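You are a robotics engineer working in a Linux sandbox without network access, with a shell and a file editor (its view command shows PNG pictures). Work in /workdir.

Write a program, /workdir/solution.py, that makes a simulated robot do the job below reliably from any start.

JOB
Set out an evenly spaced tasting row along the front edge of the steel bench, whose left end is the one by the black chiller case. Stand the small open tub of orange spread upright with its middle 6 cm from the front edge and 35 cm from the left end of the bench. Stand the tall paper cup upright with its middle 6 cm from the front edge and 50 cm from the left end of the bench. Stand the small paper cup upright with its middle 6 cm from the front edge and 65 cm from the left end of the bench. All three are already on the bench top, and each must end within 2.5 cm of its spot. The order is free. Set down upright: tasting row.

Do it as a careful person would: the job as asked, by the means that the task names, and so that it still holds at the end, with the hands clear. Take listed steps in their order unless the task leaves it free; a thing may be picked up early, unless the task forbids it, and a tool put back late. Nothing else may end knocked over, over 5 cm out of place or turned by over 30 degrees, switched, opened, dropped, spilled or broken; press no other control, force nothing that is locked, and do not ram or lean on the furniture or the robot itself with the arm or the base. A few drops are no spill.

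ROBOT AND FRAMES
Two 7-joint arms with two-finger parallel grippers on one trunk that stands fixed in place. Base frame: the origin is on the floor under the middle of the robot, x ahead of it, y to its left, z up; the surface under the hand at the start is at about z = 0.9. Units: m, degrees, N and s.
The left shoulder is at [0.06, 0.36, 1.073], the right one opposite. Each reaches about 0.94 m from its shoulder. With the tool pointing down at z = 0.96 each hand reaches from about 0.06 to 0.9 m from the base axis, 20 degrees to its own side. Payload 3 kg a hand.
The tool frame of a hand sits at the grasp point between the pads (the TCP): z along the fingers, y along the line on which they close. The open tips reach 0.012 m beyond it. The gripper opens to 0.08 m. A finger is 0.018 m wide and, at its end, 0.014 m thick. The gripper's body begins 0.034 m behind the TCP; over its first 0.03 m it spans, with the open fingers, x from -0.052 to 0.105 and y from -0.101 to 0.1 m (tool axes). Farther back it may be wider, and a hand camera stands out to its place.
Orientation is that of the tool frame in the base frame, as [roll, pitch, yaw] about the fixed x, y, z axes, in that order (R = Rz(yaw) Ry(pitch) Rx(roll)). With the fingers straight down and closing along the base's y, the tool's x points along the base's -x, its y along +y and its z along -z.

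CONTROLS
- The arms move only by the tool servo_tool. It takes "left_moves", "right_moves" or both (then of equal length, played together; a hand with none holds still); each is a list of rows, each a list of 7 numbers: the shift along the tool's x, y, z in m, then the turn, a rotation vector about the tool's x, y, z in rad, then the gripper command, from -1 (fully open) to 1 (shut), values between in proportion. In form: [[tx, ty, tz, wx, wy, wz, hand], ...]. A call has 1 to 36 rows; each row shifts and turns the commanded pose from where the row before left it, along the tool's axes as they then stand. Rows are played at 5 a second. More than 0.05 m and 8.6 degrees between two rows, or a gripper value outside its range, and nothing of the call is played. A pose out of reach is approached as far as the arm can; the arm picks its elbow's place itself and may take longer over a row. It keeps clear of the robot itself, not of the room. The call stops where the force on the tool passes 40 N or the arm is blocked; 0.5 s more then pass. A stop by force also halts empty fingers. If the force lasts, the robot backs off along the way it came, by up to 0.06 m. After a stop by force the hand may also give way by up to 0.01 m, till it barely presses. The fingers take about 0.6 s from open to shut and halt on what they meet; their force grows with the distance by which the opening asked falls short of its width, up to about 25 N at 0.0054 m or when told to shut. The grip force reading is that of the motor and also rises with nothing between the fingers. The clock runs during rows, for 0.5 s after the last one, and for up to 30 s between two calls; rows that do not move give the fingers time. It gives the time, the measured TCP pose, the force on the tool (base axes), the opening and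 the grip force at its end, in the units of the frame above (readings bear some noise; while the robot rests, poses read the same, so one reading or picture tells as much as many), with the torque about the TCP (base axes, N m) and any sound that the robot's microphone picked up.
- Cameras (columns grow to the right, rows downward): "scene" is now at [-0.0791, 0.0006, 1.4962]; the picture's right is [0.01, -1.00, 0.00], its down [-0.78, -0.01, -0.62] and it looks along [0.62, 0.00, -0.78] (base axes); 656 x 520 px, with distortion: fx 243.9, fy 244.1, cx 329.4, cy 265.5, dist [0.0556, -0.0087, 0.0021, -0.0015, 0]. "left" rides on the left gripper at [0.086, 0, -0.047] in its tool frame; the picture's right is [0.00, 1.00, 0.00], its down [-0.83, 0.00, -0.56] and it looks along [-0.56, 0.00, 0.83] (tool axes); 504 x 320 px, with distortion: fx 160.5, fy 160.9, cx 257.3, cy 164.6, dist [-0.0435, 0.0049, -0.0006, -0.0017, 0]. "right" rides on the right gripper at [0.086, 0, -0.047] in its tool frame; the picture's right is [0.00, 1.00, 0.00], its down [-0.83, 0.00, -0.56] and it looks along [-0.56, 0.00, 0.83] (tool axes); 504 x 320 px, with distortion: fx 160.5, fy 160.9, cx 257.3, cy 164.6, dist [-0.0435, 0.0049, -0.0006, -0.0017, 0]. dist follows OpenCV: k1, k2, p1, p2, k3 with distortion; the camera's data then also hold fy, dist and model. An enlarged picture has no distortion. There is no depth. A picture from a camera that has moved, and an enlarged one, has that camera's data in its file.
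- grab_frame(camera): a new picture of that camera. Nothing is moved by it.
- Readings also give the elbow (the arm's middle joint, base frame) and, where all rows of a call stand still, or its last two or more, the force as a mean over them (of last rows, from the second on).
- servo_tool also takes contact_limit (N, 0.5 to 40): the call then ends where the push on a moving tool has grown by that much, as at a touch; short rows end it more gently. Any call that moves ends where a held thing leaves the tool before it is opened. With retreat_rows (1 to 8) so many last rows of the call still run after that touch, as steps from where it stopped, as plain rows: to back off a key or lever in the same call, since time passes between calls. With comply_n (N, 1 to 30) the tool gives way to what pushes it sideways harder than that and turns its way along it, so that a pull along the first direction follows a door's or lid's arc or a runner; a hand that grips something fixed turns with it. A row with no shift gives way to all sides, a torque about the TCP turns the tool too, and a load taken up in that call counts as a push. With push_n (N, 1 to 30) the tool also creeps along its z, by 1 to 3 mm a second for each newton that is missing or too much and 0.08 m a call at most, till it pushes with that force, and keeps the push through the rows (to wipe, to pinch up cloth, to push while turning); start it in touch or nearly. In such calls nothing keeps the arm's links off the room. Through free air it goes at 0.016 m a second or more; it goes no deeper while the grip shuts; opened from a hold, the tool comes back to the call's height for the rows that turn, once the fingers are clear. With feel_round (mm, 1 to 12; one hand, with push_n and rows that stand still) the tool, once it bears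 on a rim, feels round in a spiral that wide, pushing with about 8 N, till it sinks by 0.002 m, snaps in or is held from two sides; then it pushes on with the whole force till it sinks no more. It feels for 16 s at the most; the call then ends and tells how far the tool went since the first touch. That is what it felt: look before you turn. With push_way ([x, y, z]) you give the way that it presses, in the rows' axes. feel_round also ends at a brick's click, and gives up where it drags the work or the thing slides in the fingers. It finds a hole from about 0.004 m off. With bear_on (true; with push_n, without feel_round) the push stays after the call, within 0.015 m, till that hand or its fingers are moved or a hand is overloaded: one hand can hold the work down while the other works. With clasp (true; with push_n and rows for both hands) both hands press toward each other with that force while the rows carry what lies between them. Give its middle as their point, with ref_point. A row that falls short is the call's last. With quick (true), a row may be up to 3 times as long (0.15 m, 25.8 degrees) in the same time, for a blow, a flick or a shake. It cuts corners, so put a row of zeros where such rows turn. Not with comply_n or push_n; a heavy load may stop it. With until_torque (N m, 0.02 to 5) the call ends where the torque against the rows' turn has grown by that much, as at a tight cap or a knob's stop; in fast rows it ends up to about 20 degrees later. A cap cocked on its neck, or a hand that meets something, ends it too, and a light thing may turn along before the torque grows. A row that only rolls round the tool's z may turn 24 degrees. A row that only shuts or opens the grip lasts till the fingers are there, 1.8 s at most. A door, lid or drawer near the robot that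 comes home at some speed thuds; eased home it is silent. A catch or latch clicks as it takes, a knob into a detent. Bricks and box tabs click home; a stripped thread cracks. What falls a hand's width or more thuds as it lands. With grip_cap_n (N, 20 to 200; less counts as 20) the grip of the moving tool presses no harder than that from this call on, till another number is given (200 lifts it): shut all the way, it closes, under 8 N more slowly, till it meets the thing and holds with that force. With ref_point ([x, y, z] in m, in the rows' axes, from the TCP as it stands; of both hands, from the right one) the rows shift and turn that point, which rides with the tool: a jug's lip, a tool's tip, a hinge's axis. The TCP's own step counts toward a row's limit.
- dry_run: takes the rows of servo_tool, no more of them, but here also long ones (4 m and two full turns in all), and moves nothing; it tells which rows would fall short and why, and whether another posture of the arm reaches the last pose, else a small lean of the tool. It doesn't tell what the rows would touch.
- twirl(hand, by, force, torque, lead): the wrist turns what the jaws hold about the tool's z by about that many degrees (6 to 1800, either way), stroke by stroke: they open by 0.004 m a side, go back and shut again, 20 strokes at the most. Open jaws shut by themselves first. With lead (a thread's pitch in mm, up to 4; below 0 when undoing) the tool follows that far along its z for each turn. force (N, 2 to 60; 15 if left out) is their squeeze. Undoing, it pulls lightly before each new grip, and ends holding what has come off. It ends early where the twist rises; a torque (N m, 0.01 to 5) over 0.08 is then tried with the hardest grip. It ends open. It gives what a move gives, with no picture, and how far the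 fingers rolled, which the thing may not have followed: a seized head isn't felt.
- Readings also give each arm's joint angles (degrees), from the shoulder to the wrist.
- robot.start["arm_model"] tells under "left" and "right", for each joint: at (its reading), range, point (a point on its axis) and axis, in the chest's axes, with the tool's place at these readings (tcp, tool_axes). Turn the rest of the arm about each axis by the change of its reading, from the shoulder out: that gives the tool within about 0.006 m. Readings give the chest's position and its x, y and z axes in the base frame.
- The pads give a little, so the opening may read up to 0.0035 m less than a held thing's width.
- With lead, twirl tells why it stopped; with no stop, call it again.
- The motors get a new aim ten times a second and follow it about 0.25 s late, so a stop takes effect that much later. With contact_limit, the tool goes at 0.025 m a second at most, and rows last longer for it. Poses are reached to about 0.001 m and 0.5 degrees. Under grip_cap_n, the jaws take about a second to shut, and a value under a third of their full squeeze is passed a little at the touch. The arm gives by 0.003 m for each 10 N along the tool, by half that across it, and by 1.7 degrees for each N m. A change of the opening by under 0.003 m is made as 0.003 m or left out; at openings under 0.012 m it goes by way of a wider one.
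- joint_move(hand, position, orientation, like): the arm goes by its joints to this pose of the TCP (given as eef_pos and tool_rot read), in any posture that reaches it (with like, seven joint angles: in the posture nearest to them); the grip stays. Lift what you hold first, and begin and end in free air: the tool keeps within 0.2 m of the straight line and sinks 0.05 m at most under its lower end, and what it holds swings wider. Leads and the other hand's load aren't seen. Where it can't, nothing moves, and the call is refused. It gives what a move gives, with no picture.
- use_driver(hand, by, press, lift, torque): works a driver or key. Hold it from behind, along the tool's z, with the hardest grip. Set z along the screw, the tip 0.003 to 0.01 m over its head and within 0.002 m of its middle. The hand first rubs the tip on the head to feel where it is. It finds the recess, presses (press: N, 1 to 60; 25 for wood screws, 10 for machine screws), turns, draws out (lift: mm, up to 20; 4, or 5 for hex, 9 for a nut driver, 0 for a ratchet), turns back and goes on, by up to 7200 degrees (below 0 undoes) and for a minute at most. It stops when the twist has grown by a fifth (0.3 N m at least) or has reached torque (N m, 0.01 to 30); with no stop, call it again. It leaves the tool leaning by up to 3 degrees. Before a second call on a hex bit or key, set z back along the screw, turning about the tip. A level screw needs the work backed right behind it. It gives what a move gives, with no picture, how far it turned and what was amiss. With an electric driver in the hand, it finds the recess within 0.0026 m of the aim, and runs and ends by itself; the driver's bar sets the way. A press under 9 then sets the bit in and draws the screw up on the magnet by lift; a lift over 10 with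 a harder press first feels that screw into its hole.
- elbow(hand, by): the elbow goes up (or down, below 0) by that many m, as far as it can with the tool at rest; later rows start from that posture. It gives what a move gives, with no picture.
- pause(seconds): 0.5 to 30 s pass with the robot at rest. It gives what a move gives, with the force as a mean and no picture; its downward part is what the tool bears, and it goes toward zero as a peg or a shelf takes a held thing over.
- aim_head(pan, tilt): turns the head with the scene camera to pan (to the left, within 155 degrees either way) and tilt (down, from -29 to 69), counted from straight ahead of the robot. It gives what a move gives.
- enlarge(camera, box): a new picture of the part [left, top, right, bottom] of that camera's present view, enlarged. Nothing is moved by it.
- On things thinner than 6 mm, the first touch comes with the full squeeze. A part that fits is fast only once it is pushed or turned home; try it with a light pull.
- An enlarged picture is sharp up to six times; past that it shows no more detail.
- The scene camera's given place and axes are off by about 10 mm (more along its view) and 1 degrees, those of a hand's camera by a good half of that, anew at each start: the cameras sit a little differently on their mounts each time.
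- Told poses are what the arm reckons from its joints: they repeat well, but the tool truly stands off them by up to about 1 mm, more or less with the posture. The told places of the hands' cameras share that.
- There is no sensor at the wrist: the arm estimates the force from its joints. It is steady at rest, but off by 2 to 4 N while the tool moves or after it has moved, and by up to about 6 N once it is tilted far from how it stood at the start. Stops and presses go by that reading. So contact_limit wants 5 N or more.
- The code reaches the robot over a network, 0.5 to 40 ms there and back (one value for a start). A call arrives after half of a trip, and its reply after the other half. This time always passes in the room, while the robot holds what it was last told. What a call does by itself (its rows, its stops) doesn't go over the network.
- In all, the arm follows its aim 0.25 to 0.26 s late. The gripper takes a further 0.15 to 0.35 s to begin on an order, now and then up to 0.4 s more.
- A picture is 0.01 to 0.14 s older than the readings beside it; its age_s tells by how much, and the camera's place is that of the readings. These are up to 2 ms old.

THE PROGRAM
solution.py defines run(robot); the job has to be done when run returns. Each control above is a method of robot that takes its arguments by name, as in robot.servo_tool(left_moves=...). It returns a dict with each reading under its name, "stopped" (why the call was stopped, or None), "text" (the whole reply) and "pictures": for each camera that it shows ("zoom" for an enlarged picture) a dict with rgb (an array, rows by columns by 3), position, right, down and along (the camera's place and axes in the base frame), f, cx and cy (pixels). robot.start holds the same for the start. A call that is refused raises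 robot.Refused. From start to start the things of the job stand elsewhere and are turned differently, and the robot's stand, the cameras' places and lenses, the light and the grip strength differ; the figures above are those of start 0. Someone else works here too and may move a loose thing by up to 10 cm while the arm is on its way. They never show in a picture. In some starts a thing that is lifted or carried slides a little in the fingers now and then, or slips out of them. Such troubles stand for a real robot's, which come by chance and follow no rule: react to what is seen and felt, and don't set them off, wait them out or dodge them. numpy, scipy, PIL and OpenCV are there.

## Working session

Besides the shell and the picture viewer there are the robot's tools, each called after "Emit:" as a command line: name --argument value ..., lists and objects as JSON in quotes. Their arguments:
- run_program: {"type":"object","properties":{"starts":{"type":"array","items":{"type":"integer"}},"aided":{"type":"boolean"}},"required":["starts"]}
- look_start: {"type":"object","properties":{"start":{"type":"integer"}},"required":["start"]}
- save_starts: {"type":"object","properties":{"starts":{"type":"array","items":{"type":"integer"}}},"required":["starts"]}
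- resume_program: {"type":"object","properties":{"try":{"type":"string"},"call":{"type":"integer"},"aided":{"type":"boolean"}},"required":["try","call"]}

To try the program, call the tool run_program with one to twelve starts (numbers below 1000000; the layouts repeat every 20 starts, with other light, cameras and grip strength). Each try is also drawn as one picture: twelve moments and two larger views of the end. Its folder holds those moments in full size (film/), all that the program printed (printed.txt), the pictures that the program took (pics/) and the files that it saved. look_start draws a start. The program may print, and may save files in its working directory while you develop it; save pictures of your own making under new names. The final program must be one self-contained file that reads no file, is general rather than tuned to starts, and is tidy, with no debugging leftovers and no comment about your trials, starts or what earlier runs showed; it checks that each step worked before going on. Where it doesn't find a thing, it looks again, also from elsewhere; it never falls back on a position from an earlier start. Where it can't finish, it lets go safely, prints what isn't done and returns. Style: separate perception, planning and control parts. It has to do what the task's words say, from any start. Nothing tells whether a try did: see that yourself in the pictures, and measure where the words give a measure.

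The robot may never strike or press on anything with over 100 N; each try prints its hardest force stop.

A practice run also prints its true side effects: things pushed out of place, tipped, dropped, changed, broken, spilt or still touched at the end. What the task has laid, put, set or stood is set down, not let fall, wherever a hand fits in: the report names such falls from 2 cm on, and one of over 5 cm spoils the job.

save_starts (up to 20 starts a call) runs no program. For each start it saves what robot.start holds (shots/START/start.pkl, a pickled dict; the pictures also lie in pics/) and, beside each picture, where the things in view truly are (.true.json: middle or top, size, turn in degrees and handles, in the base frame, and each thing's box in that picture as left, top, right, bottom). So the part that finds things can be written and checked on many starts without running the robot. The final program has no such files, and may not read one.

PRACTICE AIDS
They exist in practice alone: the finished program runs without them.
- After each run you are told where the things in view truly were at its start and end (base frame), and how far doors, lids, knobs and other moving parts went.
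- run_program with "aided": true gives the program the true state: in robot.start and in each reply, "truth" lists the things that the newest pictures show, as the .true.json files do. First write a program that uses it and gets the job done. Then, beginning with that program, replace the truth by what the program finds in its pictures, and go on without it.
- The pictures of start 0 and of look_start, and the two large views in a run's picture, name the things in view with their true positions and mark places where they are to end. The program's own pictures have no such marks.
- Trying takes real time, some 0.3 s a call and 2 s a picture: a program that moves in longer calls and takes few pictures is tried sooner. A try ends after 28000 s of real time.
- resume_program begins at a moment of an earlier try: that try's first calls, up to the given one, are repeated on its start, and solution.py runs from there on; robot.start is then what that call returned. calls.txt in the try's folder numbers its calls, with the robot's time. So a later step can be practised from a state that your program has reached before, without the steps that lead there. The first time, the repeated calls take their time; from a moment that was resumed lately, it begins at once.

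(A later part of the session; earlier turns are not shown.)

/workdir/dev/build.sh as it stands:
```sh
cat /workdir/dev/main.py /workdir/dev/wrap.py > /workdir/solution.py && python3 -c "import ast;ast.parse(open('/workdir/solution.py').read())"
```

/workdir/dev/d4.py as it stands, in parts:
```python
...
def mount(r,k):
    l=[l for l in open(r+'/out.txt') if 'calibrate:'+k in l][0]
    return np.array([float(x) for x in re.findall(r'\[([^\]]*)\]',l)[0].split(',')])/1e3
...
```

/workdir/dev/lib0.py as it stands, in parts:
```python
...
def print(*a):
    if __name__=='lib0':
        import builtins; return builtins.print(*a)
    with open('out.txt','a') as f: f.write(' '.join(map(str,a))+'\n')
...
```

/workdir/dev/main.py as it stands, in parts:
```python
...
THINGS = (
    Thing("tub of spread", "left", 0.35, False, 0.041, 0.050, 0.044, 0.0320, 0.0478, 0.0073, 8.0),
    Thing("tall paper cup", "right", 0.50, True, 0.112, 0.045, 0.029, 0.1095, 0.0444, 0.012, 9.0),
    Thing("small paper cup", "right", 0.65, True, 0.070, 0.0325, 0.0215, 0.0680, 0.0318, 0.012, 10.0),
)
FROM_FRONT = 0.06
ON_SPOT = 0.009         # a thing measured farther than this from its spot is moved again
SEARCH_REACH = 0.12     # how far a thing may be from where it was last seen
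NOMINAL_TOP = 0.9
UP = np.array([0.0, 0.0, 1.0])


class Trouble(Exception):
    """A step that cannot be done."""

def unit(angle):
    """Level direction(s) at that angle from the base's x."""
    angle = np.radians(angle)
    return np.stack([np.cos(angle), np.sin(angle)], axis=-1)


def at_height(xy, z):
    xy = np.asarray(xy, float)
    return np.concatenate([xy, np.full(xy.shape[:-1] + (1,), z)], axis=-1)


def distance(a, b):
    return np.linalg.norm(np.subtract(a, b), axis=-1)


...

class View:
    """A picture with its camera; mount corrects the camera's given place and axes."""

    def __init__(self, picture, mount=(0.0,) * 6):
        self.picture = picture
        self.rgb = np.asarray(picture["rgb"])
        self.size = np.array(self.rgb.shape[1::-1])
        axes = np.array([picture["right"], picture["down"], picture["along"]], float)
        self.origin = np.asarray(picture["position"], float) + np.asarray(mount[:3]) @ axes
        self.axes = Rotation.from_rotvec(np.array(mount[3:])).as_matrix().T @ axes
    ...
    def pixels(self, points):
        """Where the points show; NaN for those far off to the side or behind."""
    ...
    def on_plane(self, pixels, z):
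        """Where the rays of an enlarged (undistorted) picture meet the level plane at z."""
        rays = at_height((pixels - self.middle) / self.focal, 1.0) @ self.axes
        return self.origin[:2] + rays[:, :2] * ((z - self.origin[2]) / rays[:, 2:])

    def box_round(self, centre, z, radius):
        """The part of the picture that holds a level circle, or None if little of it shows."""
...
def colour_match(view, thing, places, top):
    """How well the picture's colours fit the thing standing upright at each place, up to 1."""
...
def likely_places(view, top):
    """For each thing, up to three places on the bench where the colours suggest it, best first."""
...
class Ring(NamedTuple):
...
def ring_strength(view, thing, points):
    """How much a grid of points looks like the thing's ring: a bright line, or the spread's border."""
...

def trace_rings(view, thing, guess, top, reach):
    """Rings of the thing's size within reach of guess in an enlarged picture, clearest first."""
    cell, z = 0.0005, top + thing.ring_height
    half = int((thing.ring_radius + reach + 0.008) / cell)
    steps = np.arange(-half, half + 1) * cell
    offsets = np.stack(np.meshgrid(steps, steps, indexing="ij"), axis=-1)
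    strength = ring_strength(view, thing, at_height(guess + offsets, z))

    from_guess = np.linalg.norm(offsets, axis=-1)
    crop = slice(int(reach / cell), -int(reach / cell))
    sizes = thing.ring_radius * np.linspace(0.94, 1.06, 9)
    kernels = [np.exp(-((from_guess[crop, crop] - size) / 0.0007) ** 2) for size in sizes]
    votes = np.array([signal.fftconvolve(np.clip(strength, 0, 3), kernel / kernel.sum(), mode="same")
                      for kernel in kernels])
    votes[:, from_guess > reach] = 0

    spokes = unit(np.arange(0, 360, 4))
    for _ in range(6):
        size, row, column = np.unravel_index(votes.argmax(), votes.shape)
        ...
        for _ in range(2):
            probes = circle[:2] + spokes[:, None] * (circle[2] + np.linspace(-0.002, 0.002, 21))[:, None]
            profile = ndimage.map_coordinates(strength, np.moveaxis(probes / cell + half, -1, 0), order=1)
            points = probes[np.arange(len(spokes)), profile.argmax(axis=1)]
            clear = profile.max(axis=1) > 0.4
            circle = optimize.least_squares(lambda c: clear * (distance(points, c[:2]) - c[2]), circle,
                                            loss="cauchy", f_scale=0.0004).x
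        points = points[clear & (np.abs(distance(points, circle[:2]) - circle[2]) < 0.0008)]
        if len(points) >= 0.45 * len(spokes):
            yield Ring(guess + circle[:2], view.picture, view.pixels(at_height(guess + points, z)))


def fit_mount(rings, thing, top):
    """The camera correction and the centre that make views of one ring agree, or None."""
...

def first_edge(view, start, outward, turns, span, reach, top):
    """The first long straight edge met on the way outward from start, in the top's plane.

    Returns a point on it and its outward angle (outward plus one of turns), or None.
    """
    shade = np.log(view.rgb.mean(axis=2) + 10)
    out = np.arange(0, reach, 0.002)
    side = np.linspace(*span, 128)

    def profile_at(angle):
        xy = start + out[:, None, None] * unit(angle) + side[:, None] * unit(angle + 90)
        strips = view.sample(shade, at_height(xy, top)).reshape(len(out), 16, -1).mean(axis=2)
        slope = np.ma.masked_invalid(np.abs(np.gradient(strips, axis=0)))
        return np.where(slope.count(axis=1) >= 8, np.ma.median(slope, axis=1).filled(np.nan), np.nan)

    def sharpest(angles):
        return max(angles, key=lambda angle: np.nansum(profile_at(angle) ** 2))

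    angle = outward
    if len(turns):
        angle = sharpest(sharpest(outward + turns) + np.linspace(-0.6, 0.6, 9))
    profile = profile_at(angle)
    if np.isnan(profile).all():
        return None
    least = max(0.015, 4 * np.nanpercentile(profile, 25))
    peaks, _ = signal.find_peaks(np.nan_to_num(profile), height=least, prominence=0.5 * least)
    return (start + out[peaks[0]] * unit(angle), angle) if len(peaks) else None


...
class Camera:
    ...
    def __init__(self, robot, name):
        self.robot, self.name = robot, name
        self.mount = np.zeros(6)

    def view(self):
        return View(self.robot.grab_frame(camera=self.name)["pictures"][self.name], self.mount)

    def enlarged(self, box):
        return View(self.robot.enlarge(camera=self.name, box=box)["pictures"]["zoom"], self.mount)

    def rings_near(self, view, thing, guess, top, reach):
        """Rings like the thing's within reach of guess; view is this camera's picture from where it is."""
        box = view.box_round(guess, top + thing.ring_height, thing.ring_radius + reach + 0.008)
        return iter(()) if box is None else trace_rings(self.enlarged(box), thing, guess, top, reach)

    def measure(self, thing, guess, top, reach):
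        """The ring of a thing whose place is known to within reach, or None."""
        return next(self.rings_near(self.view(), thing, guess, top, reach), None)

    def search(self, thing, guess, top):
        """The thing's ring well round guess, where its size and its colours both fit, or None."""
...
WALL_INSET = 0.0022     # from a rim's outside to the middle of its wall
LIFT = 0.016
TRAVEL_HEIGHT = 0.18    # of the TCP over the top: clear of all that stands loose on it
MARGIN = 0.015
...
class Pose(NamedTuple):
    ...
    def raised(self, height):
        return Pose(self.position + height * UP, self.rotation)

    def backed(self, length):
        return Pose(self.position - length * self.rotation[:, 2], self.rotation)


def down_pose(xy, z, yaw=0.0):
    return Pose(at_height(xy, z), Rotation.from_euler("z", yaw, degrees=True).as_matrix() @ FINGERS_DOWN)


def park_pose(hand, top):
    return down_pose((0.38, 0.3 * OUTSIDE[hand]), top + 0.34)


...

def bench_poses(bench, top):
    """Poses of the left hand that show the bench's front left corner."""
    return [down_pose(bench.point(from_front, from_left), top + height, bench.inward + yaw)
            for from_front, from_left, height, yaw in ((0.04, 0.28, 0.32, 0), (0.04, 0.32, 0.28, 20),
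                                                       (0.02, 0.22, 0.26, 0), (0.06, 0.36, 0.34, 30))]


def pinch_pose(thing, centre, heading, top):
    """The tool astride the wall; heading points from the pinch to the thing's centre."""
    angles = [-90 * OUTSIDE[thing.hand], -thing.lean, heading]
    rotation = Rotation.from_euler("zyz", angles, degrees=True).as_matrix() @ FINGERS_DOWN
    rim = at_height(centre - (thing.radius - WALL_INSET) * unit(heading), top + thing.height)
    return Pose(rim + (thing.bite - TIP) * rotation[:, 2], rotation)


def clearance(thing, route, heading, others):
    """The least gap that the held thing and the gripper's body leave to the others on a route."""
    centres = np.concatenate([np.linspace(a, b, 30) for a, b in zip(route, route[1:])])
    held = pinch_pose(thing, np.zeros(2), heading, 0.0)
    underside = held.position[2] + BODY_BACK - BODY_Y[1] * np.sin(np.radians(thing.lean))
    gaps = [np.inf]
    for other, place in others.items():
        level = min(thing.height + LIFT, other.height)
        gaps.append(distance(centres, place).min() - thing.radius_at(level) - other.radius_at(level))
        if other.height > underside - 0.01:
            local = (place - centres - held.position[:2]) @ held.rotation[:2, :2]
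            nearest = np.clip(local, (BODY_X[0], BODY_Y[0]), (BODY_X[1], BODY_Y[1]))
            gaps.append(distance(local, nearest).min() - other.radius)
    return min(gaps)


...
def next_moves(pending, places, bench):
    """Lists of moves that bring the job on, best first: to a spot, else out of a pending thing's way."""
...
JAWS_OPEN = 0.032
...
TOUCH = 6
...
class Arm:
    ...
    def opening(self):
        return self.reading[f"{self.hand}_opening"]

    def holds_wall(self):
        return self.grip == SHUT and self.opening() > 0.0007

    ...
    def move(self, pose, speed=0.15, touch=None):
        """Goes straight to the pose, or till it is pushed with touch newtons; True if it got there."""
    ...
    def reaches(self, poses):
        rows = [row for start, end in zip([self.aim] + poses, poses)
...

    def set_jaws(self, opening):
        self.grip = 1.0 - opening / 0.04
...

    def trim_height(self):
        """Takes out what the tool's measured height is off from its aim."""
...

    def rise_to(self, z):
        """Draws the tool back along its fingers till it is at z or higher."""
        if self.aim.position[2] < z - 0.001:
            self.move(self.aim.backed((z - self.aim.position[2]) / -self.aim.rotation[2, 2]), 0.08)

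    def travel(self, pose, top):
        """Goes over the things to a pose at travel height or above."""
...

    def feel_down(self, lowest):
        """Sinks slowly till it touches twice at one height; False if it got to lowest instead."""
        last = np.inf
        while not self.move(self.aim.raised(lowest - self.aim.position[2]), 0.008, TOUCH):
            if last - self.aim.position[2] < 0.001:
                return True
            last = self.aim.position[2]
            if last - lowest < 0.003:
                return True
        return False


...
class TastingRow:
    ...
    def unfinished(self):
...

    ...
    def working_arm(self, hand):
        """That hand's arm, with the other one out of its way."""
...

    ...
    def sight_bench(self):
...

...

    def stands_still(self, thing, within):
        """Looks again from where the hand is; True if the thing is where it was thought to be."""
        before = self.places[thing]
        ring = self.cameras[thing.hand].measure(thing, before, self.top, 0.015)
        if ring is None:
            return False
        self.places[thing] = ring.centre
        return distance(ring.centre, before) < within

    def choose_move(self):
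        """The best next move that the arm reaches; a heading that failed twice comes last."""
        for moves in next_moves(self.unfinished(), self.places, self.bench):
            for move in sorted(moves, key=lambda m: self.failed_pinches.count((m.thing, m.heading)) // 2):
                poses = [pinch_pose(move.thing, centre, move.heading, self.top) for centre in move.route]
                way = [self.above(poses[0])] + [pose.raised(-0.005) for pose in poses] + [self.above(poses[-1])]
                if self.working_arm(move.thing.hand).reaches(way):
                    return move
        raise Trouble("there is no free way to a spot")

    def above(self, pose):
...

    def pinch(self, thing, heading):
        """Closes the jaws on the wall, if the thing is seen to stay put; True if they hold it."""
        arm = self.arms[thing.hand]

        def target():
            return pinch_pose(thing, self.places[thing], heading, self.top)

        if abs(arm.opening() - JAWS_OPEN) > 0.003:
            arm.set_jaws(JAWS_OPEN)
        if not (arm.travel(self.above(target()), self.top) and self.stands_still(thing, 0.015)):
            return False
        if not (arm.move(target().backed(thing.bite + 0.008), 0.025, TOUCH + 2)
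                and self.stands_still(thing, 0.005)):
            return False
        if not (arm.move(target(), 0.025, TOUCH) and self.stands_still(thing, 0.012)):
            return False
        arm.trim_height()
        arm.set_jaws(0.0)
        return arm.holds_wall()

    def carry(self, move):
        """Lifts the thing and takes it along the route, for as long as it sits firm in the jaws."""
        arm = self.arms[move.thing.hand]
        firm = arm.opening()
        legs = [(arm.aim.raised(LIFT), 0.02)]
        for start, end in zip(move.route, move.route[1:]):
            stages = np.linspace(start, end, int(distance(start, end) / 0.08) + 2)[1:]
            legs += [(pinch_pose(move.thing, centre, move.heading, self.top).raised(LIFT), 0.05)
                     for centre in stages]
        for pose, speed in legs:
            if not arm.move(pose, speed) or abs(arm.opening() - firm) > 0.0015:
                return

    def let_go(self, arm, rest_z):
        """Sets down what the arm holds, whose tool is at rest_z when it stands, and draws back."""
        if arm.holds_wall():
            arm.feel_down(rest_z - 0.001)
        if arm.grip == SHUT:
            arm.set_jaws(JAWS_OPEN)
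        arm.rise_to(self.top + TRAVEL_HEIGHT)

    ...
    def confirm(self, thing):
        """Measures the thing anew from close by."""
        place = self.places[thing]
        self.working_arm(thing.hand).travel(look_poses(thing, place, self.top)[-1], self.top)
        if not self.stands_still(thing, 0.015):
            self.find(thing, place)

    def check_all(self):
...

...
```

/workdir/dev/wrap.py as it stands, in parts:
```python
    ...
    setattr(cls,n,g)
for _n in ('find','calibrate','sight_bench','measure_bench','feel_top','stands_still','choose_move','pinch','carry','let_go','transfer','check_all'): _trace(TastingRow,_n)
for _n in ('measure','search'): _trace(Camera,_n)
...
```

```bash
cd /workdir && cat > dev/d5.py <<'E'
import sys,pickle,time,re,glob;sys.path.insert(0,'dev')
import numpy as np, main as M, cv2, show, m2, d4
N=dict(zip(['pimento spread tub','paper cup','used tasting cup'],M.THINGS)); K={t.name[:4]:n for n,t in N.items()}
for r in sys.argv[1:]:
    L=pickle.load(open(r+'/log.pkl','rb')); T=open(r+'/out.txt').read()
    mt={'left':d4.mount(r,'tub'),'right':d4.mount(r,'tall')}
    e=L[0]; lp=M.likely_places(M.View(e['pic']),0.9); v=M.View(e['pic'])
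    sc=' '.join(f"{M.distance(lp[t][0],m2.tr(e,n)[:2])*1e3:.0f}/{M.colour_match(v,t,lp[t][0][None],0.9)[0]:.2f}" for n,t in N.items())
    tru=[];fal=[];fi=[]
    for a,b in zip(L,L[1:]):
        m=re.search(r'search:(....)$',a['tag'])
        if m and b['tag']==a['tag']+'z':
            n=K[m.group(1)]; t=N[n]; c=m2.tr(a,n)
            if c is None: continue
            mo=mt[a['cam']]*(a['t']>60)
            R=list(M.trace_rings(M.View(b['pic'],mo),t,c[:2]+0.01,0.9,0.12))
            for x in R:
                s=M.colour_match(M.View(a['pic'],mo),t,x.centre[None],0.9)[0]
                (tru if M.distance(x.centre,c[:2])<0.02 else fal).append(s)
    inl=[int(x) for x in re.findall(r'ring (\d+)',T)]
    err=[np.hypot(*map(float,x.split())) for tt,x in re.findall(r'^ *([\d.]+).*ring \d+ err \[([^\]]*)\]',T,re.M) if float(tt)>70]
    print(r[5:],sc,'| true',np.sort(tru)[:3].round(2),'false',np.sort(fal)[::-1][:2].round(2),'| inl',sorted(inl)[:3],'err',np.sort(err)[::-1][:2].round(1),np.median(err).round(1),'| mount',(mt['left'][2]*1e3).round(0),(mt['right'][2]*1e3).round(0))
E
python3 dev/d5.py runs/012_start* runs/009_start*
```

```text
012_start1 20/1.00 17/1.00 16/0.89 | true [0.41 0.44 0.45] false [0.01 0.  ] | inl [45, 61, 78] err [2.3 1.9] 1.0 | mount -6.0 1.0
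012_start12 25/1.00 15/1.00 14/0.90 | true [0.41 0.46 0.46] false [ 0.01 -0.02] | inl [62, 72, 79] err [1.2 1. ] 0.6 | mount -8.0 -3.0
012_start13 2/1.00 7/0.97 6/0.95 | true [0.07 0.41 0.49] false [0.05 0.03] | inl [55, 63, 65] err [5.7 3.9] 1.6 | mount -4.0 14.0
012_start14 28/1.00 24/0.97 27/0.94 | true [0.   0.46 0.49] false [0.09 0.  ] | inl [63, 69, 75] err [2.1 2.1] 1.3 | mount -7.0 7.0
012_start15 6/1.00 10/0.99 14/0.96 | true [0.44 0.46 0.54] false [ 0.13 -0.06] | inl [56, 58, 68] err [2.  1.6] 1.2 | mount 1.0 -8.0
012_start16 43/1.00 31/0.97 29/0.92 | true [0.2  0.42 0.48] false [0.13 0.  ] | inl [55, 64, 74] err [1.5 1.3] 0.8 | mount -1.0 -0.0
012_start17 15/1.00 10/0.97 8/0.89 | true [0.42 0.45 0.5 ] false [0.1  0.03] | inl [53, 61, 74] err [1.9 1.5] 0.9 | mount -0.0 -4.0
012_start18 17/1.00 10/0.96 4/0.72 | true [0.43 0.45 0.5 ] false [0.11 0.  ] | inl [52, 66, 77] err [1.9 1.5] 0.9 | mount 3.0 -7.0
012_start19 18/1.00 12/0.97 13/0.97 | true [0.35 0.49 0.49] false [0.09 0.  ] | inl [63, 65, 68] err [3.2 2.9] 1.1 | mount 6.0 10.0
012_start2 25/1.00 13/1.00 10/0.85 | true [0.47 0.48 0.55] false [0.12 0.  ] | inl [51, 54, 66] err [1.6 1.4] 0.5 | mount -10.0 -2.0
012_start5 39/1.00 29/0.99 30/1.00 | true [0.43 0.47 0.54] false [0.05] | inl [55, 64, 69] err [0.9 0.9] 0.5 | mount 14.0 -5.0
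009_start0 49/1.00 42/0.94 46/0.87 | true [0.45 0.46 0.49] false [0.05] | inl [57, 69, 70] err [1.2 0.7] 0.3 | mount -4.0 -1.0
009_start10 13/1.00 16/0.98 19/0.88 | true [0.45 0.46 0.51] false [ 0.09 -0.03] | inl [56, 70, 72] err [1.1 1. ] 0.5 | mount 12.0 5.0
009_start11 32/1.00 30/0.94 28/0.84 | true [0.43 0.44 0.45] false [0.69 0.14] | inl [54, 67, 68] err [1.9 1.6] 0.7 | mount 6.0 -8.0
009_start4 32/1.00 20/1.00 24/0.78 | true [0.45 0.48 0.51] false [0.04 0.03] | inl [54, 71, 72] err [1.1 1. ] 0.8 | mount -13.0 -3.0
009_start6 9/1.00 9/0.98 5/0.87 | true [-0.01  0.45  0.46] false [0.06 0.  ] | inl [56, 70, 71] err [1.3 1.3] 0.9 | mount 5.0 2.0
009_start7 31/1.00 13/1.00 7/0.78 | true [0.36 0.43 0.44] false [0.02] | inl [58, 74, 75] err [1.7 1.7] 1.3 | mount 13.0 -4.0
009_start8 15/1.00 13/0.98 17/0.91 | true [-0.04  0.35  0.44] false [0.04 0.  ] | inl [54, 54, 61] err [8.4 3.8] 1.5 | mount -11.0 20.0
009_start9 11/1.00 11/0.94 15/0.83 | true [0.03 0.46 0.47] false [0.05 0.  ] | inl [65, 68, 69] err [1.6 1.3] 0.9 | mount 6.0 2.0
```

```bash
cd /workdir && python3 - <<'E'
s=open('dev/main.py').read()
def rep(a,b):
    global s
    assert s.count(a)==1,(a,s.count(a)); s=s.replace(a,b)
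rep("ON_SPOT = 0.009 ","ON_SPOT = 0.010 ")
rep("if len(points) >= 0.45 * len(spokes):","if len(points) >= 0.5 * len(spokes):")
a=s.index('    def stands_still('); b=s.index('    def choose_move(')
s=s[:a]+'''    def look_again(self, thing):
        """Measures the thing from where the hand is; returns how far off it was, inf if it is gone."""
        before = self.places[thing]
        ring = self.cameras[thing.hand].measure(thing, before, self.top, 0.015)
        if ring is None:
            return np.inf
        self.places[thing] = ring.centre
        return distance(ring.centre, before)

'''+s[b:]
a=s.index('    def pinch(self'); b=s.index('    def let_go(')
s=s[:a]+'''    def pinch(self, thing, heading):
        """Lines up over the wall by eye and closes the jaws on it; True if they hold it."""
        arm = self.arms[thing.hand]

        def target():
            return pinch_pose(thing, self.places[thing], heading, self.top)

        if abs(arm.opening() - JAWS_OPEN) > 0.003:
            arm.set_jaws(JAWS_OPEN)
        if not arm.travel(self.above(target()), self.top) or self.look_again(thing) == np.inf:
            return False
        for _ in range(4):
            if not arm.move(target().backed(thing.bite + OVER_RIM), 0.025, TOUCH + 2):
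                return False
            off = self.look_again(thing)
            if not LINED_UP < off < np.inf:
                break
        if off > LINED_UP or not arm.move(target(), 0.025, TOUCH):
            return False
        arm.trim_height()
        arm.set_jaws(0.0)
        return arm.holds_wall()

    def carry(self, move):
        """Lifts the thing and takes it along the route, for as long as it sits firm in the jaws."""
        arm = self.arms[move.thing.hand]
        if not (arm.move(arm.aim.raised(LIFT), 0.02) and arm.holds_wall()):
            return
        firm = arm.opening()
        for start, end in zip(move.route, move.route[1:]):
            for centre in np.linspace(start, end, int(distance(start, end) / 0.08) + 2)[1:]:
                pose = pinch_pose(move.thing, centre, move.heading, self.top).raised(LIFT)
                if not arm.move(pose, 0.05) or abs(arm.opening() - firm) > 0.0015:
                    return

'''+s[b:]
rep("if not self.stands_still(thing, 0.015):","if self.look_again(thing) == np.inf:")
rep("LIFT = 0.016\n","OVER_RIM = 0.008        # of the fingertips at the last look before a pinch\nLINED_UP = 0.003        # the most that this look may differ from the one before\nLIFT = 0.016\n")
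open('dev/main.py','w').write(s)
s=open('dev/wrap.py').read()
rep("'stands_still'","'look_again'")
open('dev/wrap.py','w').write(s)
E
sed -n '/the sequence/,$p' dev/main.py; grep -h feel_top runs/012*/out.txt runs/009*/out.txt | awk '{printf "%s ",$4}'
```

```text
# ------------------------------------------------------------- the sequence

class TastingRow:
    def __init__(self, robot):
        self.robot = robot
        self.arms = {hand: Arm(robot, hand) for hand in OUTSIDE}
        self.cameras = {name: Camera(robot, name) for name in ("left", "right", "scene")}
        self.top = NOMINAL_TOP
        self.bench = None
        self.places = {}
        self.failed_pinches = []

    def unfinished(self):
        return [thing for thing in THINGS if self.bench is None or thing not in self.places
                or distance(self.places[thing], self.bench.spot(thing)) > ON_SPOT]

    def park(self, hand):
        pose = park_pose(hand, self.top)
        if distance(self.arms[hand].aim.position, pose.position) > 0.01:
            self.arms[hand].travel(pose, self.top)

    def working_arm(self, hand):
        """That hand's arm, with the other one out of its way."""
        self.park("left" if hand == "right" else "right")
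        return self.arms[hand]

    def overview(self, pan):
        """Rough places of the things, as the head sees them with both hands parked."""
        for hand in self.arms:
            self.park(hand)
        self.robot.aim_head(pan=pan, tilt=42)
        return likely_places(self.cameras["scene"].enlarged([180, 150, 476, 385]), self.top)

    def find(self, thing, guess):
        """Measures where the thing stands upright, looking from more places till it shows."""
        arm, camera = self.working_arm(thing.hand), self.cameras[thing.hand]

        def sights():
            if guess is not None:
                for pose in [None] + search_poses(thing, guess, self.top):
                    yield pose, guess
            for pan in (0, 20, -20):
                for place in self.overview(pan)[thing]:
                    for pose in search_poses(thing, place, self.top)[:2]:
                        yield pose, place

        self.places.pop(thing, None)
        for pose, place in sights():
            if pose is not None:
                arm.travel(pose, self.top)
            ring = camera.search(thing, place, self.top)
            if ring is not None:
                self.places[thing] = ring.centre
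                return
        raise Trouble(f"the {thing.name} is not seen standing upright")

    def calibrate(self, thing):
        """Corrects a hand camera's mount from views of one thing."""
        camera = self.cameras[thing.hand]
        for _ in range(4):
            rings = []
            for pose in look_poses(thing, self.places[thing], self.top):
                self.working_arm(thing.hand).travel(pose, self.top)
                rings.append(camera.measure(thing, self.places[thing], self.top, 0.03))
            rings = [ring for ring in rings if ring is not None]
            fit = fit_mount(rings, thing, self.top) if len(rings) >= 3 else None
            if fit is not None:
                camera.mount, self.places[thing] = fit
                return
            self.find(thing, self.places[thing])
        raise Trouble(f"the views of the {thing.name} do not agree")

    def sight_bench(self):
        return find_bench(self.cameras["left"].view(), list(self.places.values()), self.top)

    def first_sight_of_bench(self):
        park = park_pose("left", self.top).position
        for back, aside, yaw in ((0, 0, 0), (0.06, -0.05, 0), (-0.08, 0.04, 40), (0, 0, -60)):
            pose = down_pose(park[:2] + (-back, aside), park[2], yaw)
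            self.working_arm("left").travel(pose, self.top)
            bench = self.sight_bench()
            if bench is not None:
                return bench
        raise Trouble("the bench's front left corner is not seen")

    def feel_top(self, bench):
        """Touches the bench at a free place for the height of its top."""
        arm = self.working_arm("left")
        free = max((bench.point(0.07, v) for v in (0.22, 0.32, 0.42)),
                   key=lambda xy: distance(list(self.places.values()), xy).min())
        arm.travel(down_pose(free, self.top + TRAVEL_HEIGHT, bench.inward - 90), self.top)
        arm.set_jaws(JAWS_OPEN)
        arm.move(arm.aim.raised(TIP + 0.03 - TRAVEL_HEIGHT), 0.025, TOUCH)
        if not arm.feel_down(self.top + TIP - 0.03):
            raise Trouble("the bench's top is not felt")
        self.top = arm.measured().position[2] - TIP

    def measure_bench(self, rough):
        sightings = []
        for pose in bench_poses(rough, self.top):
            self.working_arm("left").travel(pose, self.top)
            bench = self.sight_bench()
            sightings += [] if bench is None else [bench]
            self.bench = agreed_bench(sightings)
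            if self.bench is not None:
                return
        raise Trouble("the views of the bench's edges do not agree")

    def survey(self):
        for thing, guesses in self.overview(0).items():
            self.find(thing, guesses[0] if guesses else None)
        rough = self.first_sight_of_bench()
        self.feel_top(rough)
        tub, tall_cup, small_cup = THINGS
        self.calibrate(tub)
        self.measure_bench(rough)
        self.calibrate(tall_cup)
        self.confirm(small_cup)

    def look_again(self, thing):
        """Measures the thing from where the hand is; returns how far off it was, inf if it is gone."""
        before = self.places[thing]
        ring = self.cameras[thing.hand].measure(thing, before, self.top, 0.015)
        if ring is None:
            return np.inf
        self.places[thing] = ring.centre
        return distance(ring.centre, before)

    def choose_move(self):
        """The best next move that the arm reaches; a heading that failed twice comes last."""
        for moves in next_moves(self.unfinished(), self.places, self.bench):
            for move in sorted(moves, key=lambda m: self.failed_pinches.count((m.thing, m.heading)) // 2):
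                poses = [pinch_pose(move.thing, centre, move.heading, self.top) for centre in move.route]
                way = [self.above(poses[0])] + [pose.raised(-0.005) for pose in poses] + [self.above(poses[-1])]
                if self.working_arm(move.thing.hand).reaches(way):
                    return move
        raise Trouble("there is no free way to a spot")

    def above(self, pose):
        return pose.backed((self.top + TRAVEL_HEIGHT - pose.position[2]) / -pose.rotation[2, 2])

    def pinch(self, thing, heading):
        """Lines up over the wall by eye and closes the jaws on it; True if they hold it."""
        arm = self.arms[thing.hand]

        def target():
            return pinch_pose(thing, self.places[thing], heading, self.top)

        if abs(arm.opening() - JAWS_OPEN) > 0.003:
            arm.set_jaws(JAWS_OPEN)
        if not arm.travel(self.above(target()), self.top) or self.look_again(thing) == np.inf:
            return False
        for _ in range(4):
            if not arm.move(target().backed(thing.bite + OVER_RIM), 0.025, TOUCH + 2):
                return False
            off = self.look_again(thing)
            if not LINED_UP < off < np.inf:
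                break
        if off > LINED_UP or not arm.move(target(), 0.025, TOUCH):
            return False
        arm.trim_height()
        arm.set_jaws(0.0)
        return arm.holds_wall()

    def carry(self, move):
        """Lifts the thing and takes it along the route, for as long as it sits firm in the jaws."""
        arm = self.arms[move.thing.hand]
        if not (arm.move(arm.aim.raised(LIFT), 0.02) and arm.holds_wall()):
            return
        firm = arm.opening()
        for start, end in zip(move.route, move.route[1:]):
            for centre in np.linspace(start, end, int(distance(start, end) / 0.08) + 2)[1:]:
                pose = pinch_pose(move.thing, centre, move.heading, self.top).raised(LIFT)
                if not arm.move(pose, 0.05) or abs(arm.opening() - firm) > 0.0015:
                    return

    def let_go(self, arm, rest_z):
        """Sets down what the arm holds, whose tool is at rest_z when it stands, and draws back."""
        if arm.holds_wall():
            arm.feel_down(rest_z - 0.001)
        if arm.grip == SHUT:
            arm.set_jaws(JAWS_OPEN)
        arm.rise_to(self.top + TRAVEL_HEIGHT)

    def transfer(self, move):
        """One try at a move; ends by measuring where the thing stands."""
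        thing = move.thing
        arm = self.arms[thing.hand]
        held = pinch_pose(thing, np.zeros(2), move.heading, self.top).position
        guess = self.places[thing]
        try:
            if self.pinch(thing, move.heading):
                del self.places[thing]
                self.carry(move)
                guess = arm.aim.position[:2] - held[:2]
            else:
                self.failed_pinches.append((thing, move.heading))
        finally:
            self.let_go(arm, held[2])
        self.find(thing, guess)

    def confirm(self, thing):
        """Measures the thing anew from close by."""
        place = self.places[thing]
        self.working_arm(thing.hand).travel(look_poses(thing, place, self.top)[-1], self.top)
        if self.look_again(thing) == np.inf:
            self.find(thing, place)

    def check_all(self):
        for thing in THINGS[::-1]:
            self.confirm(thing)

    def do(self):
        self.survey()
        for _ in range(30):
            if self.unfinished():
                self.transfer(self.choose_move())
            if not self.unfinished():
                self.check_all()
                if not self.unfinished():
                    return
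        raise Trouble("too many tries")


def run(robot):
    job = TastingRow(robot)
    for step in (job.do, lambda: job.park("left"), lambda: job.park("right")):
        try:
            step()
        except (Trouble, robot.Refused) as trouble:
            print(f"Stopped: {trouble}.")
    left_over = job.unfinished()
    for thing in left_over:
        print(f"Not done: the {thing.name} is not confirmed upright on its spot.")
    if not left_over:
        print("The tasting row is set out.")
0.9002 0.9004 0.9005 0.8998 0.9002 0.9004 0.9003 0.9003 0.9005 0.8996999999999999 0.9004 0.9004 0.9002 0.9006 0.9002 0.9005 0.9004 0.9001 0.9005 
```

```bash
cd /workdir && cat > dev/d6.py <<'E'
import sys,pickle,time,re,glob;sys.path.insert(0,'dev')
import numpy as np, main as M, cv2, show, m2, d4
from scipy import optimize
N=dict(zip(['pimento spread tub','paper cup','used tasting cup'],M.THINGS)); K={t.name[:4]:n for n,t in N.items()}
o=optimize.least_squares; last=[None]
def ls(*a,**k): last[0]=o(*a,**k); return last[0]
optimize.least_squares=ls
for r in sys.argv[1:]:
    L=pickle.load(open(r+'/log.pkl','rb')); out=[]
    for k in ('tub ','tall'):
        n=K[k]; t=N[n]; E=[e for e in L if e['tag']==f'calibrate:{k}/measure:{k}z']
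        R=[next(M.trace_rings(M.View(e['pic']),t,m2.tr(e,n)[:2],0.9,0.03)) for e in E]
        M.fit_mount(R,t,0.9); f=last[0]
        out.append(f"{[len(x.pixels) for x in R]} r {[round(float(M.distance(M.View(x.picture).on_plane(x.pixels,0.9+t.ring_height),x.centre).mean()/t.ring_radius),2) for x in R]} sd {np.std(f.fun[:-6]):.2f} pr {np.abs(f.fun[-6:]).max():.1f} R {f.x[8]:.4f}".replace(',',''))
    print(r[5:],' | '.join(out))
E
python3 dev/d6.py runs/012_start* runs/009_start{8,10,11,4}
```

```text
012_start1 [90 83 89 90] r [1.0 0.99 1.01 1.0] sd 0.30 pr 1.1 R 0.0480 | [90 86 90 90] r [1.01 1.01 1.01 1.01] sd 0.15 pr 0.5 R 0.0443
012_start12 [88 89 90 90] r [0.97 0.98 0.98 0.98] sd 0.27 pr 1.2 R 0.0482 | [89 83 90 90] r [1.01 1.02 1.02 1.02] sd 0.23 pr 1.4 R 0.0445
012_start13 [84 88 88 90] r [0.99 1.0 0.99 0.99] sd 0.27 pr 1.2 R 0.0481 | [69 67 67 66] r [1.03 1.04 1.04 1.06] sd 0.33 pr 2.3 R 0.0432
012_start14 [89 88 90 90] r [0.98 0.98 0.98 0.98] sd 0.28 pr 1.3 R 0.0481 | [89 79 90 90] r [1.04 1.04 1.04 1.05] sd 0.17 pr 1.2 R 0.0444
012_start15 [89 90 90 90] r [1.02 1.02 1.03 1.03] sd 0.26 pr 1.0 R 0.0481 | [84 73 90 89] r [0.97 0.96 0.97 0.96] sd 0.18 pr 1.2 R 0.0442
012_start16 [86 83 85 90] r [1.0 0.99 1.01 1.01] sd 0.26 pr 1.2 R 0.0480 | [90 89 90 90] r [0.99 1.0 0.98 0.98] sd 0.17 pr 0.9 R 0.0444
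012_start17 [89 88 88 90] r [1.01 1.01 1.01 1.01] sd 0.27 pr 0.4 R 0.0480 | [87 84 90 90] r [1.01 1.03 1.01 1.01] sd 0.14 pr 1.2 R 0.0444
012_start18 [82 84 90 90] r [1.0 1.01 1.01 1.01] sd 0.28 pr 1.0 R 0.0480 | [89 84 90 89] r [0.99 0.98 0.98 0.97] sd 0.19 pr 1.1 R 0.0442
012_start19 [86 90 90 90] r [1.02 1.02 1.02 1.03] sd 0.28 pr 1.0 R 0.0482 | [88 64 89 90] r [1.07 1.04 1.06 1.07] sd 0.44 pr 1.8 R 0.0441
012_start2 [88 89 89 90] r [0.97 0.97 0.97 0.97] sd 0.23 pr 1.8 R 0.0481 | [90 80 90 90] r [1.0 0.99 1.0 0.99] sd 0.16 pr 0.7 R 0.0443
012_start5 [88 87 88 89] r [1.04 1.05 1.05 1.07] sd 0.27 pr 2.4 R 0.0480 | [88 85 90 90] r [0.99 1.0 0.98 0.98] sd 0.15 pr 1.4 R 0.0443
009_start8 [85 88 90 89] r [0.97 0.97 0.97 0.97] sd 0.34 pr 1.8 R 0.0481 | [61 64 65 71] r [1.07 1.1 1.08 1.11] sd 0.35 pr 3.5 R 0.0429
009_start10 [83 84 88 90] r [1.02 1.04 1.03 1.03] sd 0.27 pr 2.1 R 0.0482 | [89 84 90 89] r [1.01 1.02 1.01 1.01] sd 0.15 pr 1.0 R 0.0443
009_start11 [82 84 89 90] r [1.02 1.03 1.02 1.03] sd 0.31 pr 1.1 R 0.0481 | [88 81 90 90] r [0.97 0.96 0.97 0.97] sd 0.21 pr 1.1 R 0.0444
009_start4 [88 88 87 90] r [0.96 0.96 0.97 0.96] sd 0.25 pr 2.1 R 0.0481 | [86 87 90 90] r [1.01 1.02 1.01 1.02] sd 0.18 pr 1.8 R 0.0443
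```

```bash
cd /workdir && python3 - <<'E'
s=open('dev/main.py').read()
def rep(a,b):
    global s
    assert s.count(a)==1,(a,s.count(a)); s=s.replace(a,b)
rep("half = int((thing.ring_radius + reach + 0.008) / cell)","half = int((RING_ROOM * thing.ring_radius + reach) / cell)")
rep("thing.ring_radius * np.linspace(0.94, 1.06, 9)","thing.ring_radius * RING_SIZES")
rep("thing.ring_radius + reach + 0.008)\n","RING_ROOM * thing.ring_radius + reach)\n")
rep("SEARCH_REACH = 0.12     # how far a thing may be from where it was last seen\n","")
rep("class View:\n",'''SEARCH_REACH = 0.12     # how far a thing may be from where it was last seen
RING_SIZES = np.linspace(0.88, 1.16, 20)  # a ring seems smaller or larger where the camera's place is off
RING_ROOM = 1.3


class View:
''')
open('dev/main.py','w').write(s)
E
python3 dev/d6.py runs/012_start{5,13,19} runs/009_start{8,4}
cat > dev/d7.py <<'E'
import sys,pickle,time,re,glob;sys.path.insert(0,'dev')
import numpy as np, main as M, cv2, show, m2, d4
N=dict(zip(['pimento spread tub','paper cup','used tasting cup'],M.THINGS)); K={t.name[:4]:n for n,t in N.items()}
for r in sys.argv[1:]:
    L=pickle.load(open(r+'/log.pkl','rb')); mt={}
    for k,h in (('tub ','left'),('tall','right')):
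        n=K[k]; t=N[n]; E=[e for e in L if e['tag']==f'calibrate:{k}/measure:{k}z']
        mt[h]=M.fit_mount([next(M.trace_rings(M.View(e['pic']),t,m2.tr(e,n)[:2],0.9,0.03)) for e in E],t,0.9)[0]; t1=E[-1]['t']
    out=[];fal=[];tru=[]
    for a,e in zip(L,L[1:]):
        if not e['tag'].endswith('z') or e['cam']=='scene': continue
        n=K[e['tag'][-5:-1]]; t=N[n]; c=m2.tr(e,n); mo=mt[e['cam']]*(e['t']>t1)
        if c is None: continue
        if 'search' in e['tag'] and not a['tag'].endswith('z'):
            for x in M.trace_rings(M.View(e['pic'],mo),t,c[:2]+0.01,0.9,0.12):
                s=M.colour_match(M.View(a['pic'],mo),t,x.centre[None],0.9)[0]; d=M.distance(x.centre,c[:2])
                if d>0.02 and s>0.18: fal.append((t.name[:4],e['t'],round(d*1e3),round(float(s),2)))
        elif e['t']>t1:
            x=next(M.trace_rings(M.View(e['pic'],mo),t,c[:2]+0.003,0.9,0.015),None)
            if x: out.append(f"{M.distance(x.centre,c[:2])*1e3:.0f}")
            else: out.append('-')
    print(r[5:],' '.join(out),fal)
E
python3 dev/d7.py runs/012_start{1,2,5,13,14,15,19} runs/009_start{8,4,11}
```

```text
012_start5 [89 85 88 90] r [1.04 1.05 1.05 1.07] sd 0.27 pr 2.4 R 0.0480 | [88 85 90 90] r [0.99 1.0 0.98 0.98] sd 0.15 pr 1.4 R 0.0443
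012_start13 [85 87 88 90] r [0.99 1.0 0.99 0.99] sd 0.27 pr 1.2 R 0.0481 | [90 90 90 90] r [1.08 1.1 1.08 1.1] sd 0.13 pr 2.7 R 0.0444
012_start19 [86 89 90 90] r [1.02 1.02 1.02 1.03] sd 0.28 pr 1.0 R 0.0482 | [88 86 89 90] r [1.07 1.09 1.06 1.07] sd 0.15 pr 1.9 R 0.0444
009_start8 [85 88 89 90] r [0.97 0.97 0.97 0.97] sd 0.34 pr 1.7 R 0.0481 | [90 86 90 90] r [1.12 1.16 1.12 1.15] sd 0.13 pr 3.8 R 0.0443
009_start4 [90 87 87 90] r [0.96 0.96 0.97 0.96] sd 0.25 pr 2.1 R 0.0481 | [86 87 90 90] r [1.01 1.02 1.01 1.02] sd 0.18 pr 1.8 R 0.0443
012_start1 0 1 1 2 2 0 0 0 0 1 1 1 1 1 0 2 []
012_start2 1 1 1 2 1 0 0 1 0 0 1 0 0 1 0 1 []
012_start5 0 0 0 0 0 1 1 1 1 1 1 1 1 0 0 0 []
012_start13 1 1 1 1 1 0 1 1 1 1 1 0 1 1 1 1 1 1 []
012_start14 1 1 1 1 1 2 1 1 1 1 2 2 2 2 1 1 1 1 []
012_start15 2 1 - 1 1 1 1 1 1 1 1 1 1 1 2 1 1 2 1 []
012_start19 0 1 1 1 0 1 1 1 1 0 0 0 1 0 0 0 []
009_start8 1 1 1 1 1 1 0 1 1 1 1 1 1 1 1 1 1 - 1 1 1 1 1 1 1 1 1 2 1 1 1 1 []
009_start4 1 1 1 1 1 1 1 1 1 1 1 1 2 2 2 1 1 1 1 []
009_start11 2 1 2 2 2 1 1 1 1 1 1 1 1 1 1 1 1 1 1 [('tall', 5.3, 26, 0.23)]
```

```bash
cd /workdir && python3 - <<'E'
s=open('dev/main.py').read()
def rep(a,b):
    global s
    assert s.count(a)==1,(a,s.count(a)); s=s.replace(a,b)

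# perception
rep('''RING_SIZES = np.linspace(0.88, 1.16, 20)  # a ring seems smaller or larger where the camera's place is off
RING_ROOM = 1.3
''','''ROUGH_SIZES = np.geomspace(0.82, 1.25, 30)  # how large a ring may seem before the camera is calibrated
FINE_SIZES = np.geomspace(0.94, 1.06, 9)
MOUNT_SPREAD = np.array([0.006, 0.006, 0.01, 0.01, 0.01, 0.01])  # of a camera's place (m) and axes (rad)
''')
a=s.index('def trace_rings('); b=s.index('def first_edge(')
s=s[:a]+'''def follow_ring(strength, cell, circle):
    """Fits a circle (x, y, radius in a grid's frame) to the ring near it; returns it and its clear points."""
    spokes = unit(np.arange(0, 360, 4))
    for _ in range(2):
        probes = circle[:2] + spokes[:, None] * (circle[2] + np.linspace(-0.002, 0.002, 21))[:, None]
        cells = np.moveaxis(probes / cell + len(strength) // 2, -1, 0)
        profile = ndimage.map_coordinates(strength, cells, order=1)
        points = probes[np.arange(len(spokes)), profile.argmax(axis=1)][profile.max(axis=1) > 0.4]
        if len(points) < len(spokes) / 2:
            return None
        fit = optimize.least_squares(lambda c: distance(points, c[:2]) - c[2], circle,
                                     loss="cauchy", f_scale=0.0004)
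        circle = fit.x
    points = points[np.abs(fit.fun) < 0.0008]
    return (circle, points) if len(points) >= len(spokes) / 2 else None


def trace_rings(view, thing, guess, top, reach, sizes):
    """Rings like the thing's within reach of guess in an enlarged picture, clearest first."""
    cell, z, radii = 0.0005, top + thing.ring_height, thing.ring_radius * sizes
    spare = int(reach / cell)
    half = int((radii[-1] + 0.005) / cell) + spare
    steps = np.arange(-half, half + 1) * cell
    offsets = np.stack(np.meshgrid(steps, steps, indexing="ij"), axis=-1)
    from_guess = np.linalg.norm(offsets, axis=-1)
    strength = ring_strength(view, thing, at_height(guess + offsets, z))

    kernels = [np.exp(-((from_guess[spare:-spare, spare:-spare] - radius) / 0.0007) ** 2) for radius in radii]
    votes = np.array([signal.fftconvolve(np.clip(strength, 0, 3), kernel / kernel.sum(), mode="same")
                      for kernel in kernels])
    votes[:, from_guess > reach] = 0
    for _ in range(6):
        size, row, column = np.unravel_index(votes.argmax(), votes.shape)
        if votes[size, row, column] < 0.1:
            return
        votes[:, distance(offsets, offsets[row, column]) < 0.015] = 0
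        found = follow_ring(strength, cell, np.array([*offsets[row, column], radii[size]]))
        if found is not None:
            circle, points = found
            yield Ring(guess + circle[:2], view.picture, view.pixels(at_height(guess + points, z)))


def fit_mount(rings, thing, top):
    """The camera correction and the centre that make views of one ring agree, or None."""
    z = top + thing.ring_height

    def misfit(p):
        errors = [distance(View(ring.picture, p[:6]).on_plane(ring.pixels, z), p[6:8]) - p[8] for ring in rings]
        return np.concatenate([e / 0.001 for e in errors] + [p[:6] / MOUNT_SPREAD])

    fit = optimize.least_squares(misfit, [0.0] * 6 + [*rings[0].centre, thing.ring_radius], x_scale=0.01)
    agree = np.std(fit.fun[:-6]) < 0.7 and np.abs(fit.fun[-6:]).max() < 5
    return (fit.x[:6], fit.x[6:8]) if agree else None


'''+s[b:]
rep('''        self.mount = np.zeros(6)
''','''        self.mount, self.sizes = np.zeros(6), ROUGH_SIZES

    def correct(self, mount):
        self.mount, self.sizes = mount, FINE_SIZES
''')
a=s.index('    def rings_near('); b=s.index('    def measure(')
s=s[:a]+'''    def rings_near(self, view, thing, guess, top, reach):
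        """Rings like the thing's within reach of guess; view is this camera's picture from where it is."""
        box = view.box_round(guess, top + thing.ring_height, thing.ring_radius * self.sizes[-1] + reach + 0.005)
        if box is not None:
            yield from trace_rings(self.enlarged(box), thing, guess, top, reach, self.sizes)

'''+s[b:]
rep("camera.mount, self.places[thing] = fit\n","mount, self.places[thing] = fit\n                camera.correct(mount)\n")
rep("self.places[thing], self.top, 0.03))","self.places[thing], self.top, 0.045))")

# planning
rep('''def bench_poses(bench, top):
    """Poses of the left hand that show the bench's front left corner."""
''','''def outlook_poses(top):
    """Poses of the left hand from which to seek the bench's front left corner."""
    park = park_pose("left", top).position
    return [down_pose(park[:2] + shift, park[2], yaw)
            for shift, yaw in (((0, 0), 0), ((-0.06, -0.05), 0), ((0.08, 0.04), 30), ((0, -0.08), 30))]


def bench_poses(bench, top):
    """Poses of the left hand that show the bench's front left corner, once it is roughly known."""
''')
rep('''def clearance(''','''def above(pose, top):
    """The pose drawn back along its fingers to travel height."""
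    return pose.backed((top + TRAVEL_HEIGHT - pose.position[2]) / -pose.rotation[2, 2])


def clearance(''')

# control
a=s.index('    def rise_to('); b=s.index('    def feel_down(')
s=s[:a]+'''    def rise(self, top):
        """Draws the tool back along its fingers till it is at travel height or above."""
        if self.aim.position[2] < top + TRAVEL_HEIGHT - 0.001:
            self.move(above(self.aim, top), 0.08)

    def travel(self, pose, top):
        """Goes over the things to a pose at travel height or above; True if it got there."""
        self.rise(top)
        if self.aim.position[2] < top + TRAVEL_HEIGHT - 0.02:
            raise Trouble(f"the {self.hand} hand cannot rise")
        arrived = self.move(pose)
        if self.reading["stopped"]:
            raise Trouble(f"the {self.hand} hand was stopped on its way")
        return arrived

'''+s[b:]
rep('''            if last - self.aim.position[2] < 0.001:
                return True
            last = self.aim.position[2]
            if last - lowest < 0.003:
                return True
''','''            z = self.aim.position[2]
            if last - z < 0.001 or z - lowest < 0.003:
                return True
            last = z
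''')
rep('''        """Sinks slowly till it touches twice at one height; False if it got to lowest instead."""''','''        """Sinks slowly till a touch is confirmed at one height; False if it got to lowest instead."""''')
rep("arm.rise_to(self.top + TRAVEL_HEIGHT)","arm.rise(self.top)")

# sequence
rep('''        park = park_pose("left", self.top).position
        for back, aside, yaw in ((0, 0, 0), (0.06, -0.05, 0), (-0.08, 0.04, 40), (0, 0, -60)):
            pose = down_pose(park[:2] + (-back, aside), park[2], yaw)
            self.working_arm("left").travel(pose, self.top)
            bench = self.sight_bench()
''','''        for pose in outlook_poses(self.top):
            bench = self.sight_bench(pose)
''')
rep('''    def sight_bench(self):
''','''    def sight_bench(self, pose):
        self.working_arm("left").travel(pose, self.top)
''')
rep('''            self.working_arm("left").travel(pose, self.top)
            bench = self.sight_bench()
            sightings += [] if bench is None else [bench]
''','''            bench = self.sight_bench(pose)
            if bench is not None:
                sightings.append(bench)
''')
a=s.index('    def look_again('); b=s.index('    def carry(')
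s=s[:a]+'''    def look_again(self, thing):
        """Measures the thing from where the hand is; False if it is no longer near its place."""
        ring = self.cameras[thing.hand].measure(thing, self.places[thing], self.top, 0.015)
        if ring is not None:
            self.places[thing] = ring.centre
        return ring is not None

    def choose_move(self):
        """The best next move that the arm reaches; a heading that failed twice comes last."""
        for moves in next_moves(self.unfinished(), self.places, self.bench):
            for move in sorted(moves, key=lambda m: self.failed_pinches.count((m.thing, m.heading)) // 2):
                low = [pinch_pose(move.thing, centre, move.heading, self.top).raised(-0.005)
                       for centre in move.route]
                way = [above(low[0], self.top), *low, above(low[-1], self.top)]
                if self.working_arm(move.thing.hand).reaches(way):
                    return move
        raise Trouble("there is no free way to a spot")

    def line_up(self, thing, heading):
        """Brings the open jaws just over the wall, by eye; returns the pinch pose, or None."""
        arm = self.arms[thing.hand]
        pose = pinch_pose(thing, self.places[thing], heading, self.top)
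        if not (arm.travel(above(pose, self.top), self.top) and self.look_again(thing)):
            return None
        pose = pinch_pose(thing, self.places[thing], heading, self.top)
        for _ in range(4):
            if not (arm.move(pose.backed(thing.bite + OVER_RIM), 0.025, TOUCH + 2) and self.look_again(thing)):
                return None
            aimed_at, pose = pose, pinch_pose(thing, self.places[thing], heading, self.top)
            if distance(aimed_at.position, pose.position) < LINED_UP:
                return pose
        return None

    def pinch(self, thing, heading):
        """Closes the jaws on the thing's wall; True if they hold it."""
        arm = self.arms[thing.hand]
        if abs(arm.opening() - JAWS_OPEN) > 0.003:
            arm.set_jaws(JAWS_OPEN)
        pose = self.line_up(thing, heading)
        if pose is None or not arm.move(pose, 0.025, TOUCH):
            return False
        arm.trim_height()
        arm.set_jaws(0.0)
        return arm.holds_wall()

'''+s[b:]
rep("if self.look_again(thing) == np.inf:","if not self.look_again(thing):")
rep('''    def check_all(self):
        for thing in THINGS[::-1]:
            self.confirm(thing)

''','')
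rep('''                self.check_all()
''','''                for thing in reversed(THINGS):
                    self.confirm(thing)
''')
rep('''class TastingRow:
''','''class TastingRow:
    """The job: what is known of the bench and the things, and the steps that set them out."""

''')
open('dev/main.py','w').write(s)
s=open('dev/wrap.py').read()
rep("'check_all'","'confirm'")
open('dev/wrap.py','w').write(s)
E
awk 'length>112{print FILENAME": "FNR": "length}' dev/main.py; python3 -m pyflakes dev/main.py 2>&1 | head; sed -i 's/,0.9,0.03))/,0.9,0.045,M.ROUGH_SIZES))/; s/,0.9,0.12):/,0.9,0.12,M.FINE_SIZES if e["t"]>t1 else M.ROUGH_SIZES):/; s/,0.9,0.015),None/,0.9,0.015,M.FINE_SIZES),None/' dev/d7.py; python3 dev/d7.py runs/012_start{1,2,13,15} runs/009_start{8,4,11}; cp dev/main.py solution.py
```

```text
python3.13: No module named pyflakes
012_start1 0 1 1 2 2 0 0 0 0 1 1 1 1 1 0 2 []
012_start2 1 1 1 2 1 0 0 1 0 0 1 0 0 1 0 1 []
012_start13 1 1 1 1 1 0 1 1 1 1 1 0 1 1 1 1 1 1 []
012_start15 2 1 - 1 1 1 1 1 1 1 1 1 1 1 2 1 1 2 1 []
009_start8 1 1 1 1 2 1 0 1 1 1 1 1 2 1 1 1 1 - 1 1 1 1 1 1 1 1 1 2 1 1 1 1 []
009_start4 1 1 1 1 1 1 1 1 1 1 1 1 2 2 2 1 1 1 1 []
009_start11 2 1 2 2 2 1 1 1 1 1 1 1 1 1 1 1 1 1 0 [('tall', 5.3, 26, 0.23)]
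```

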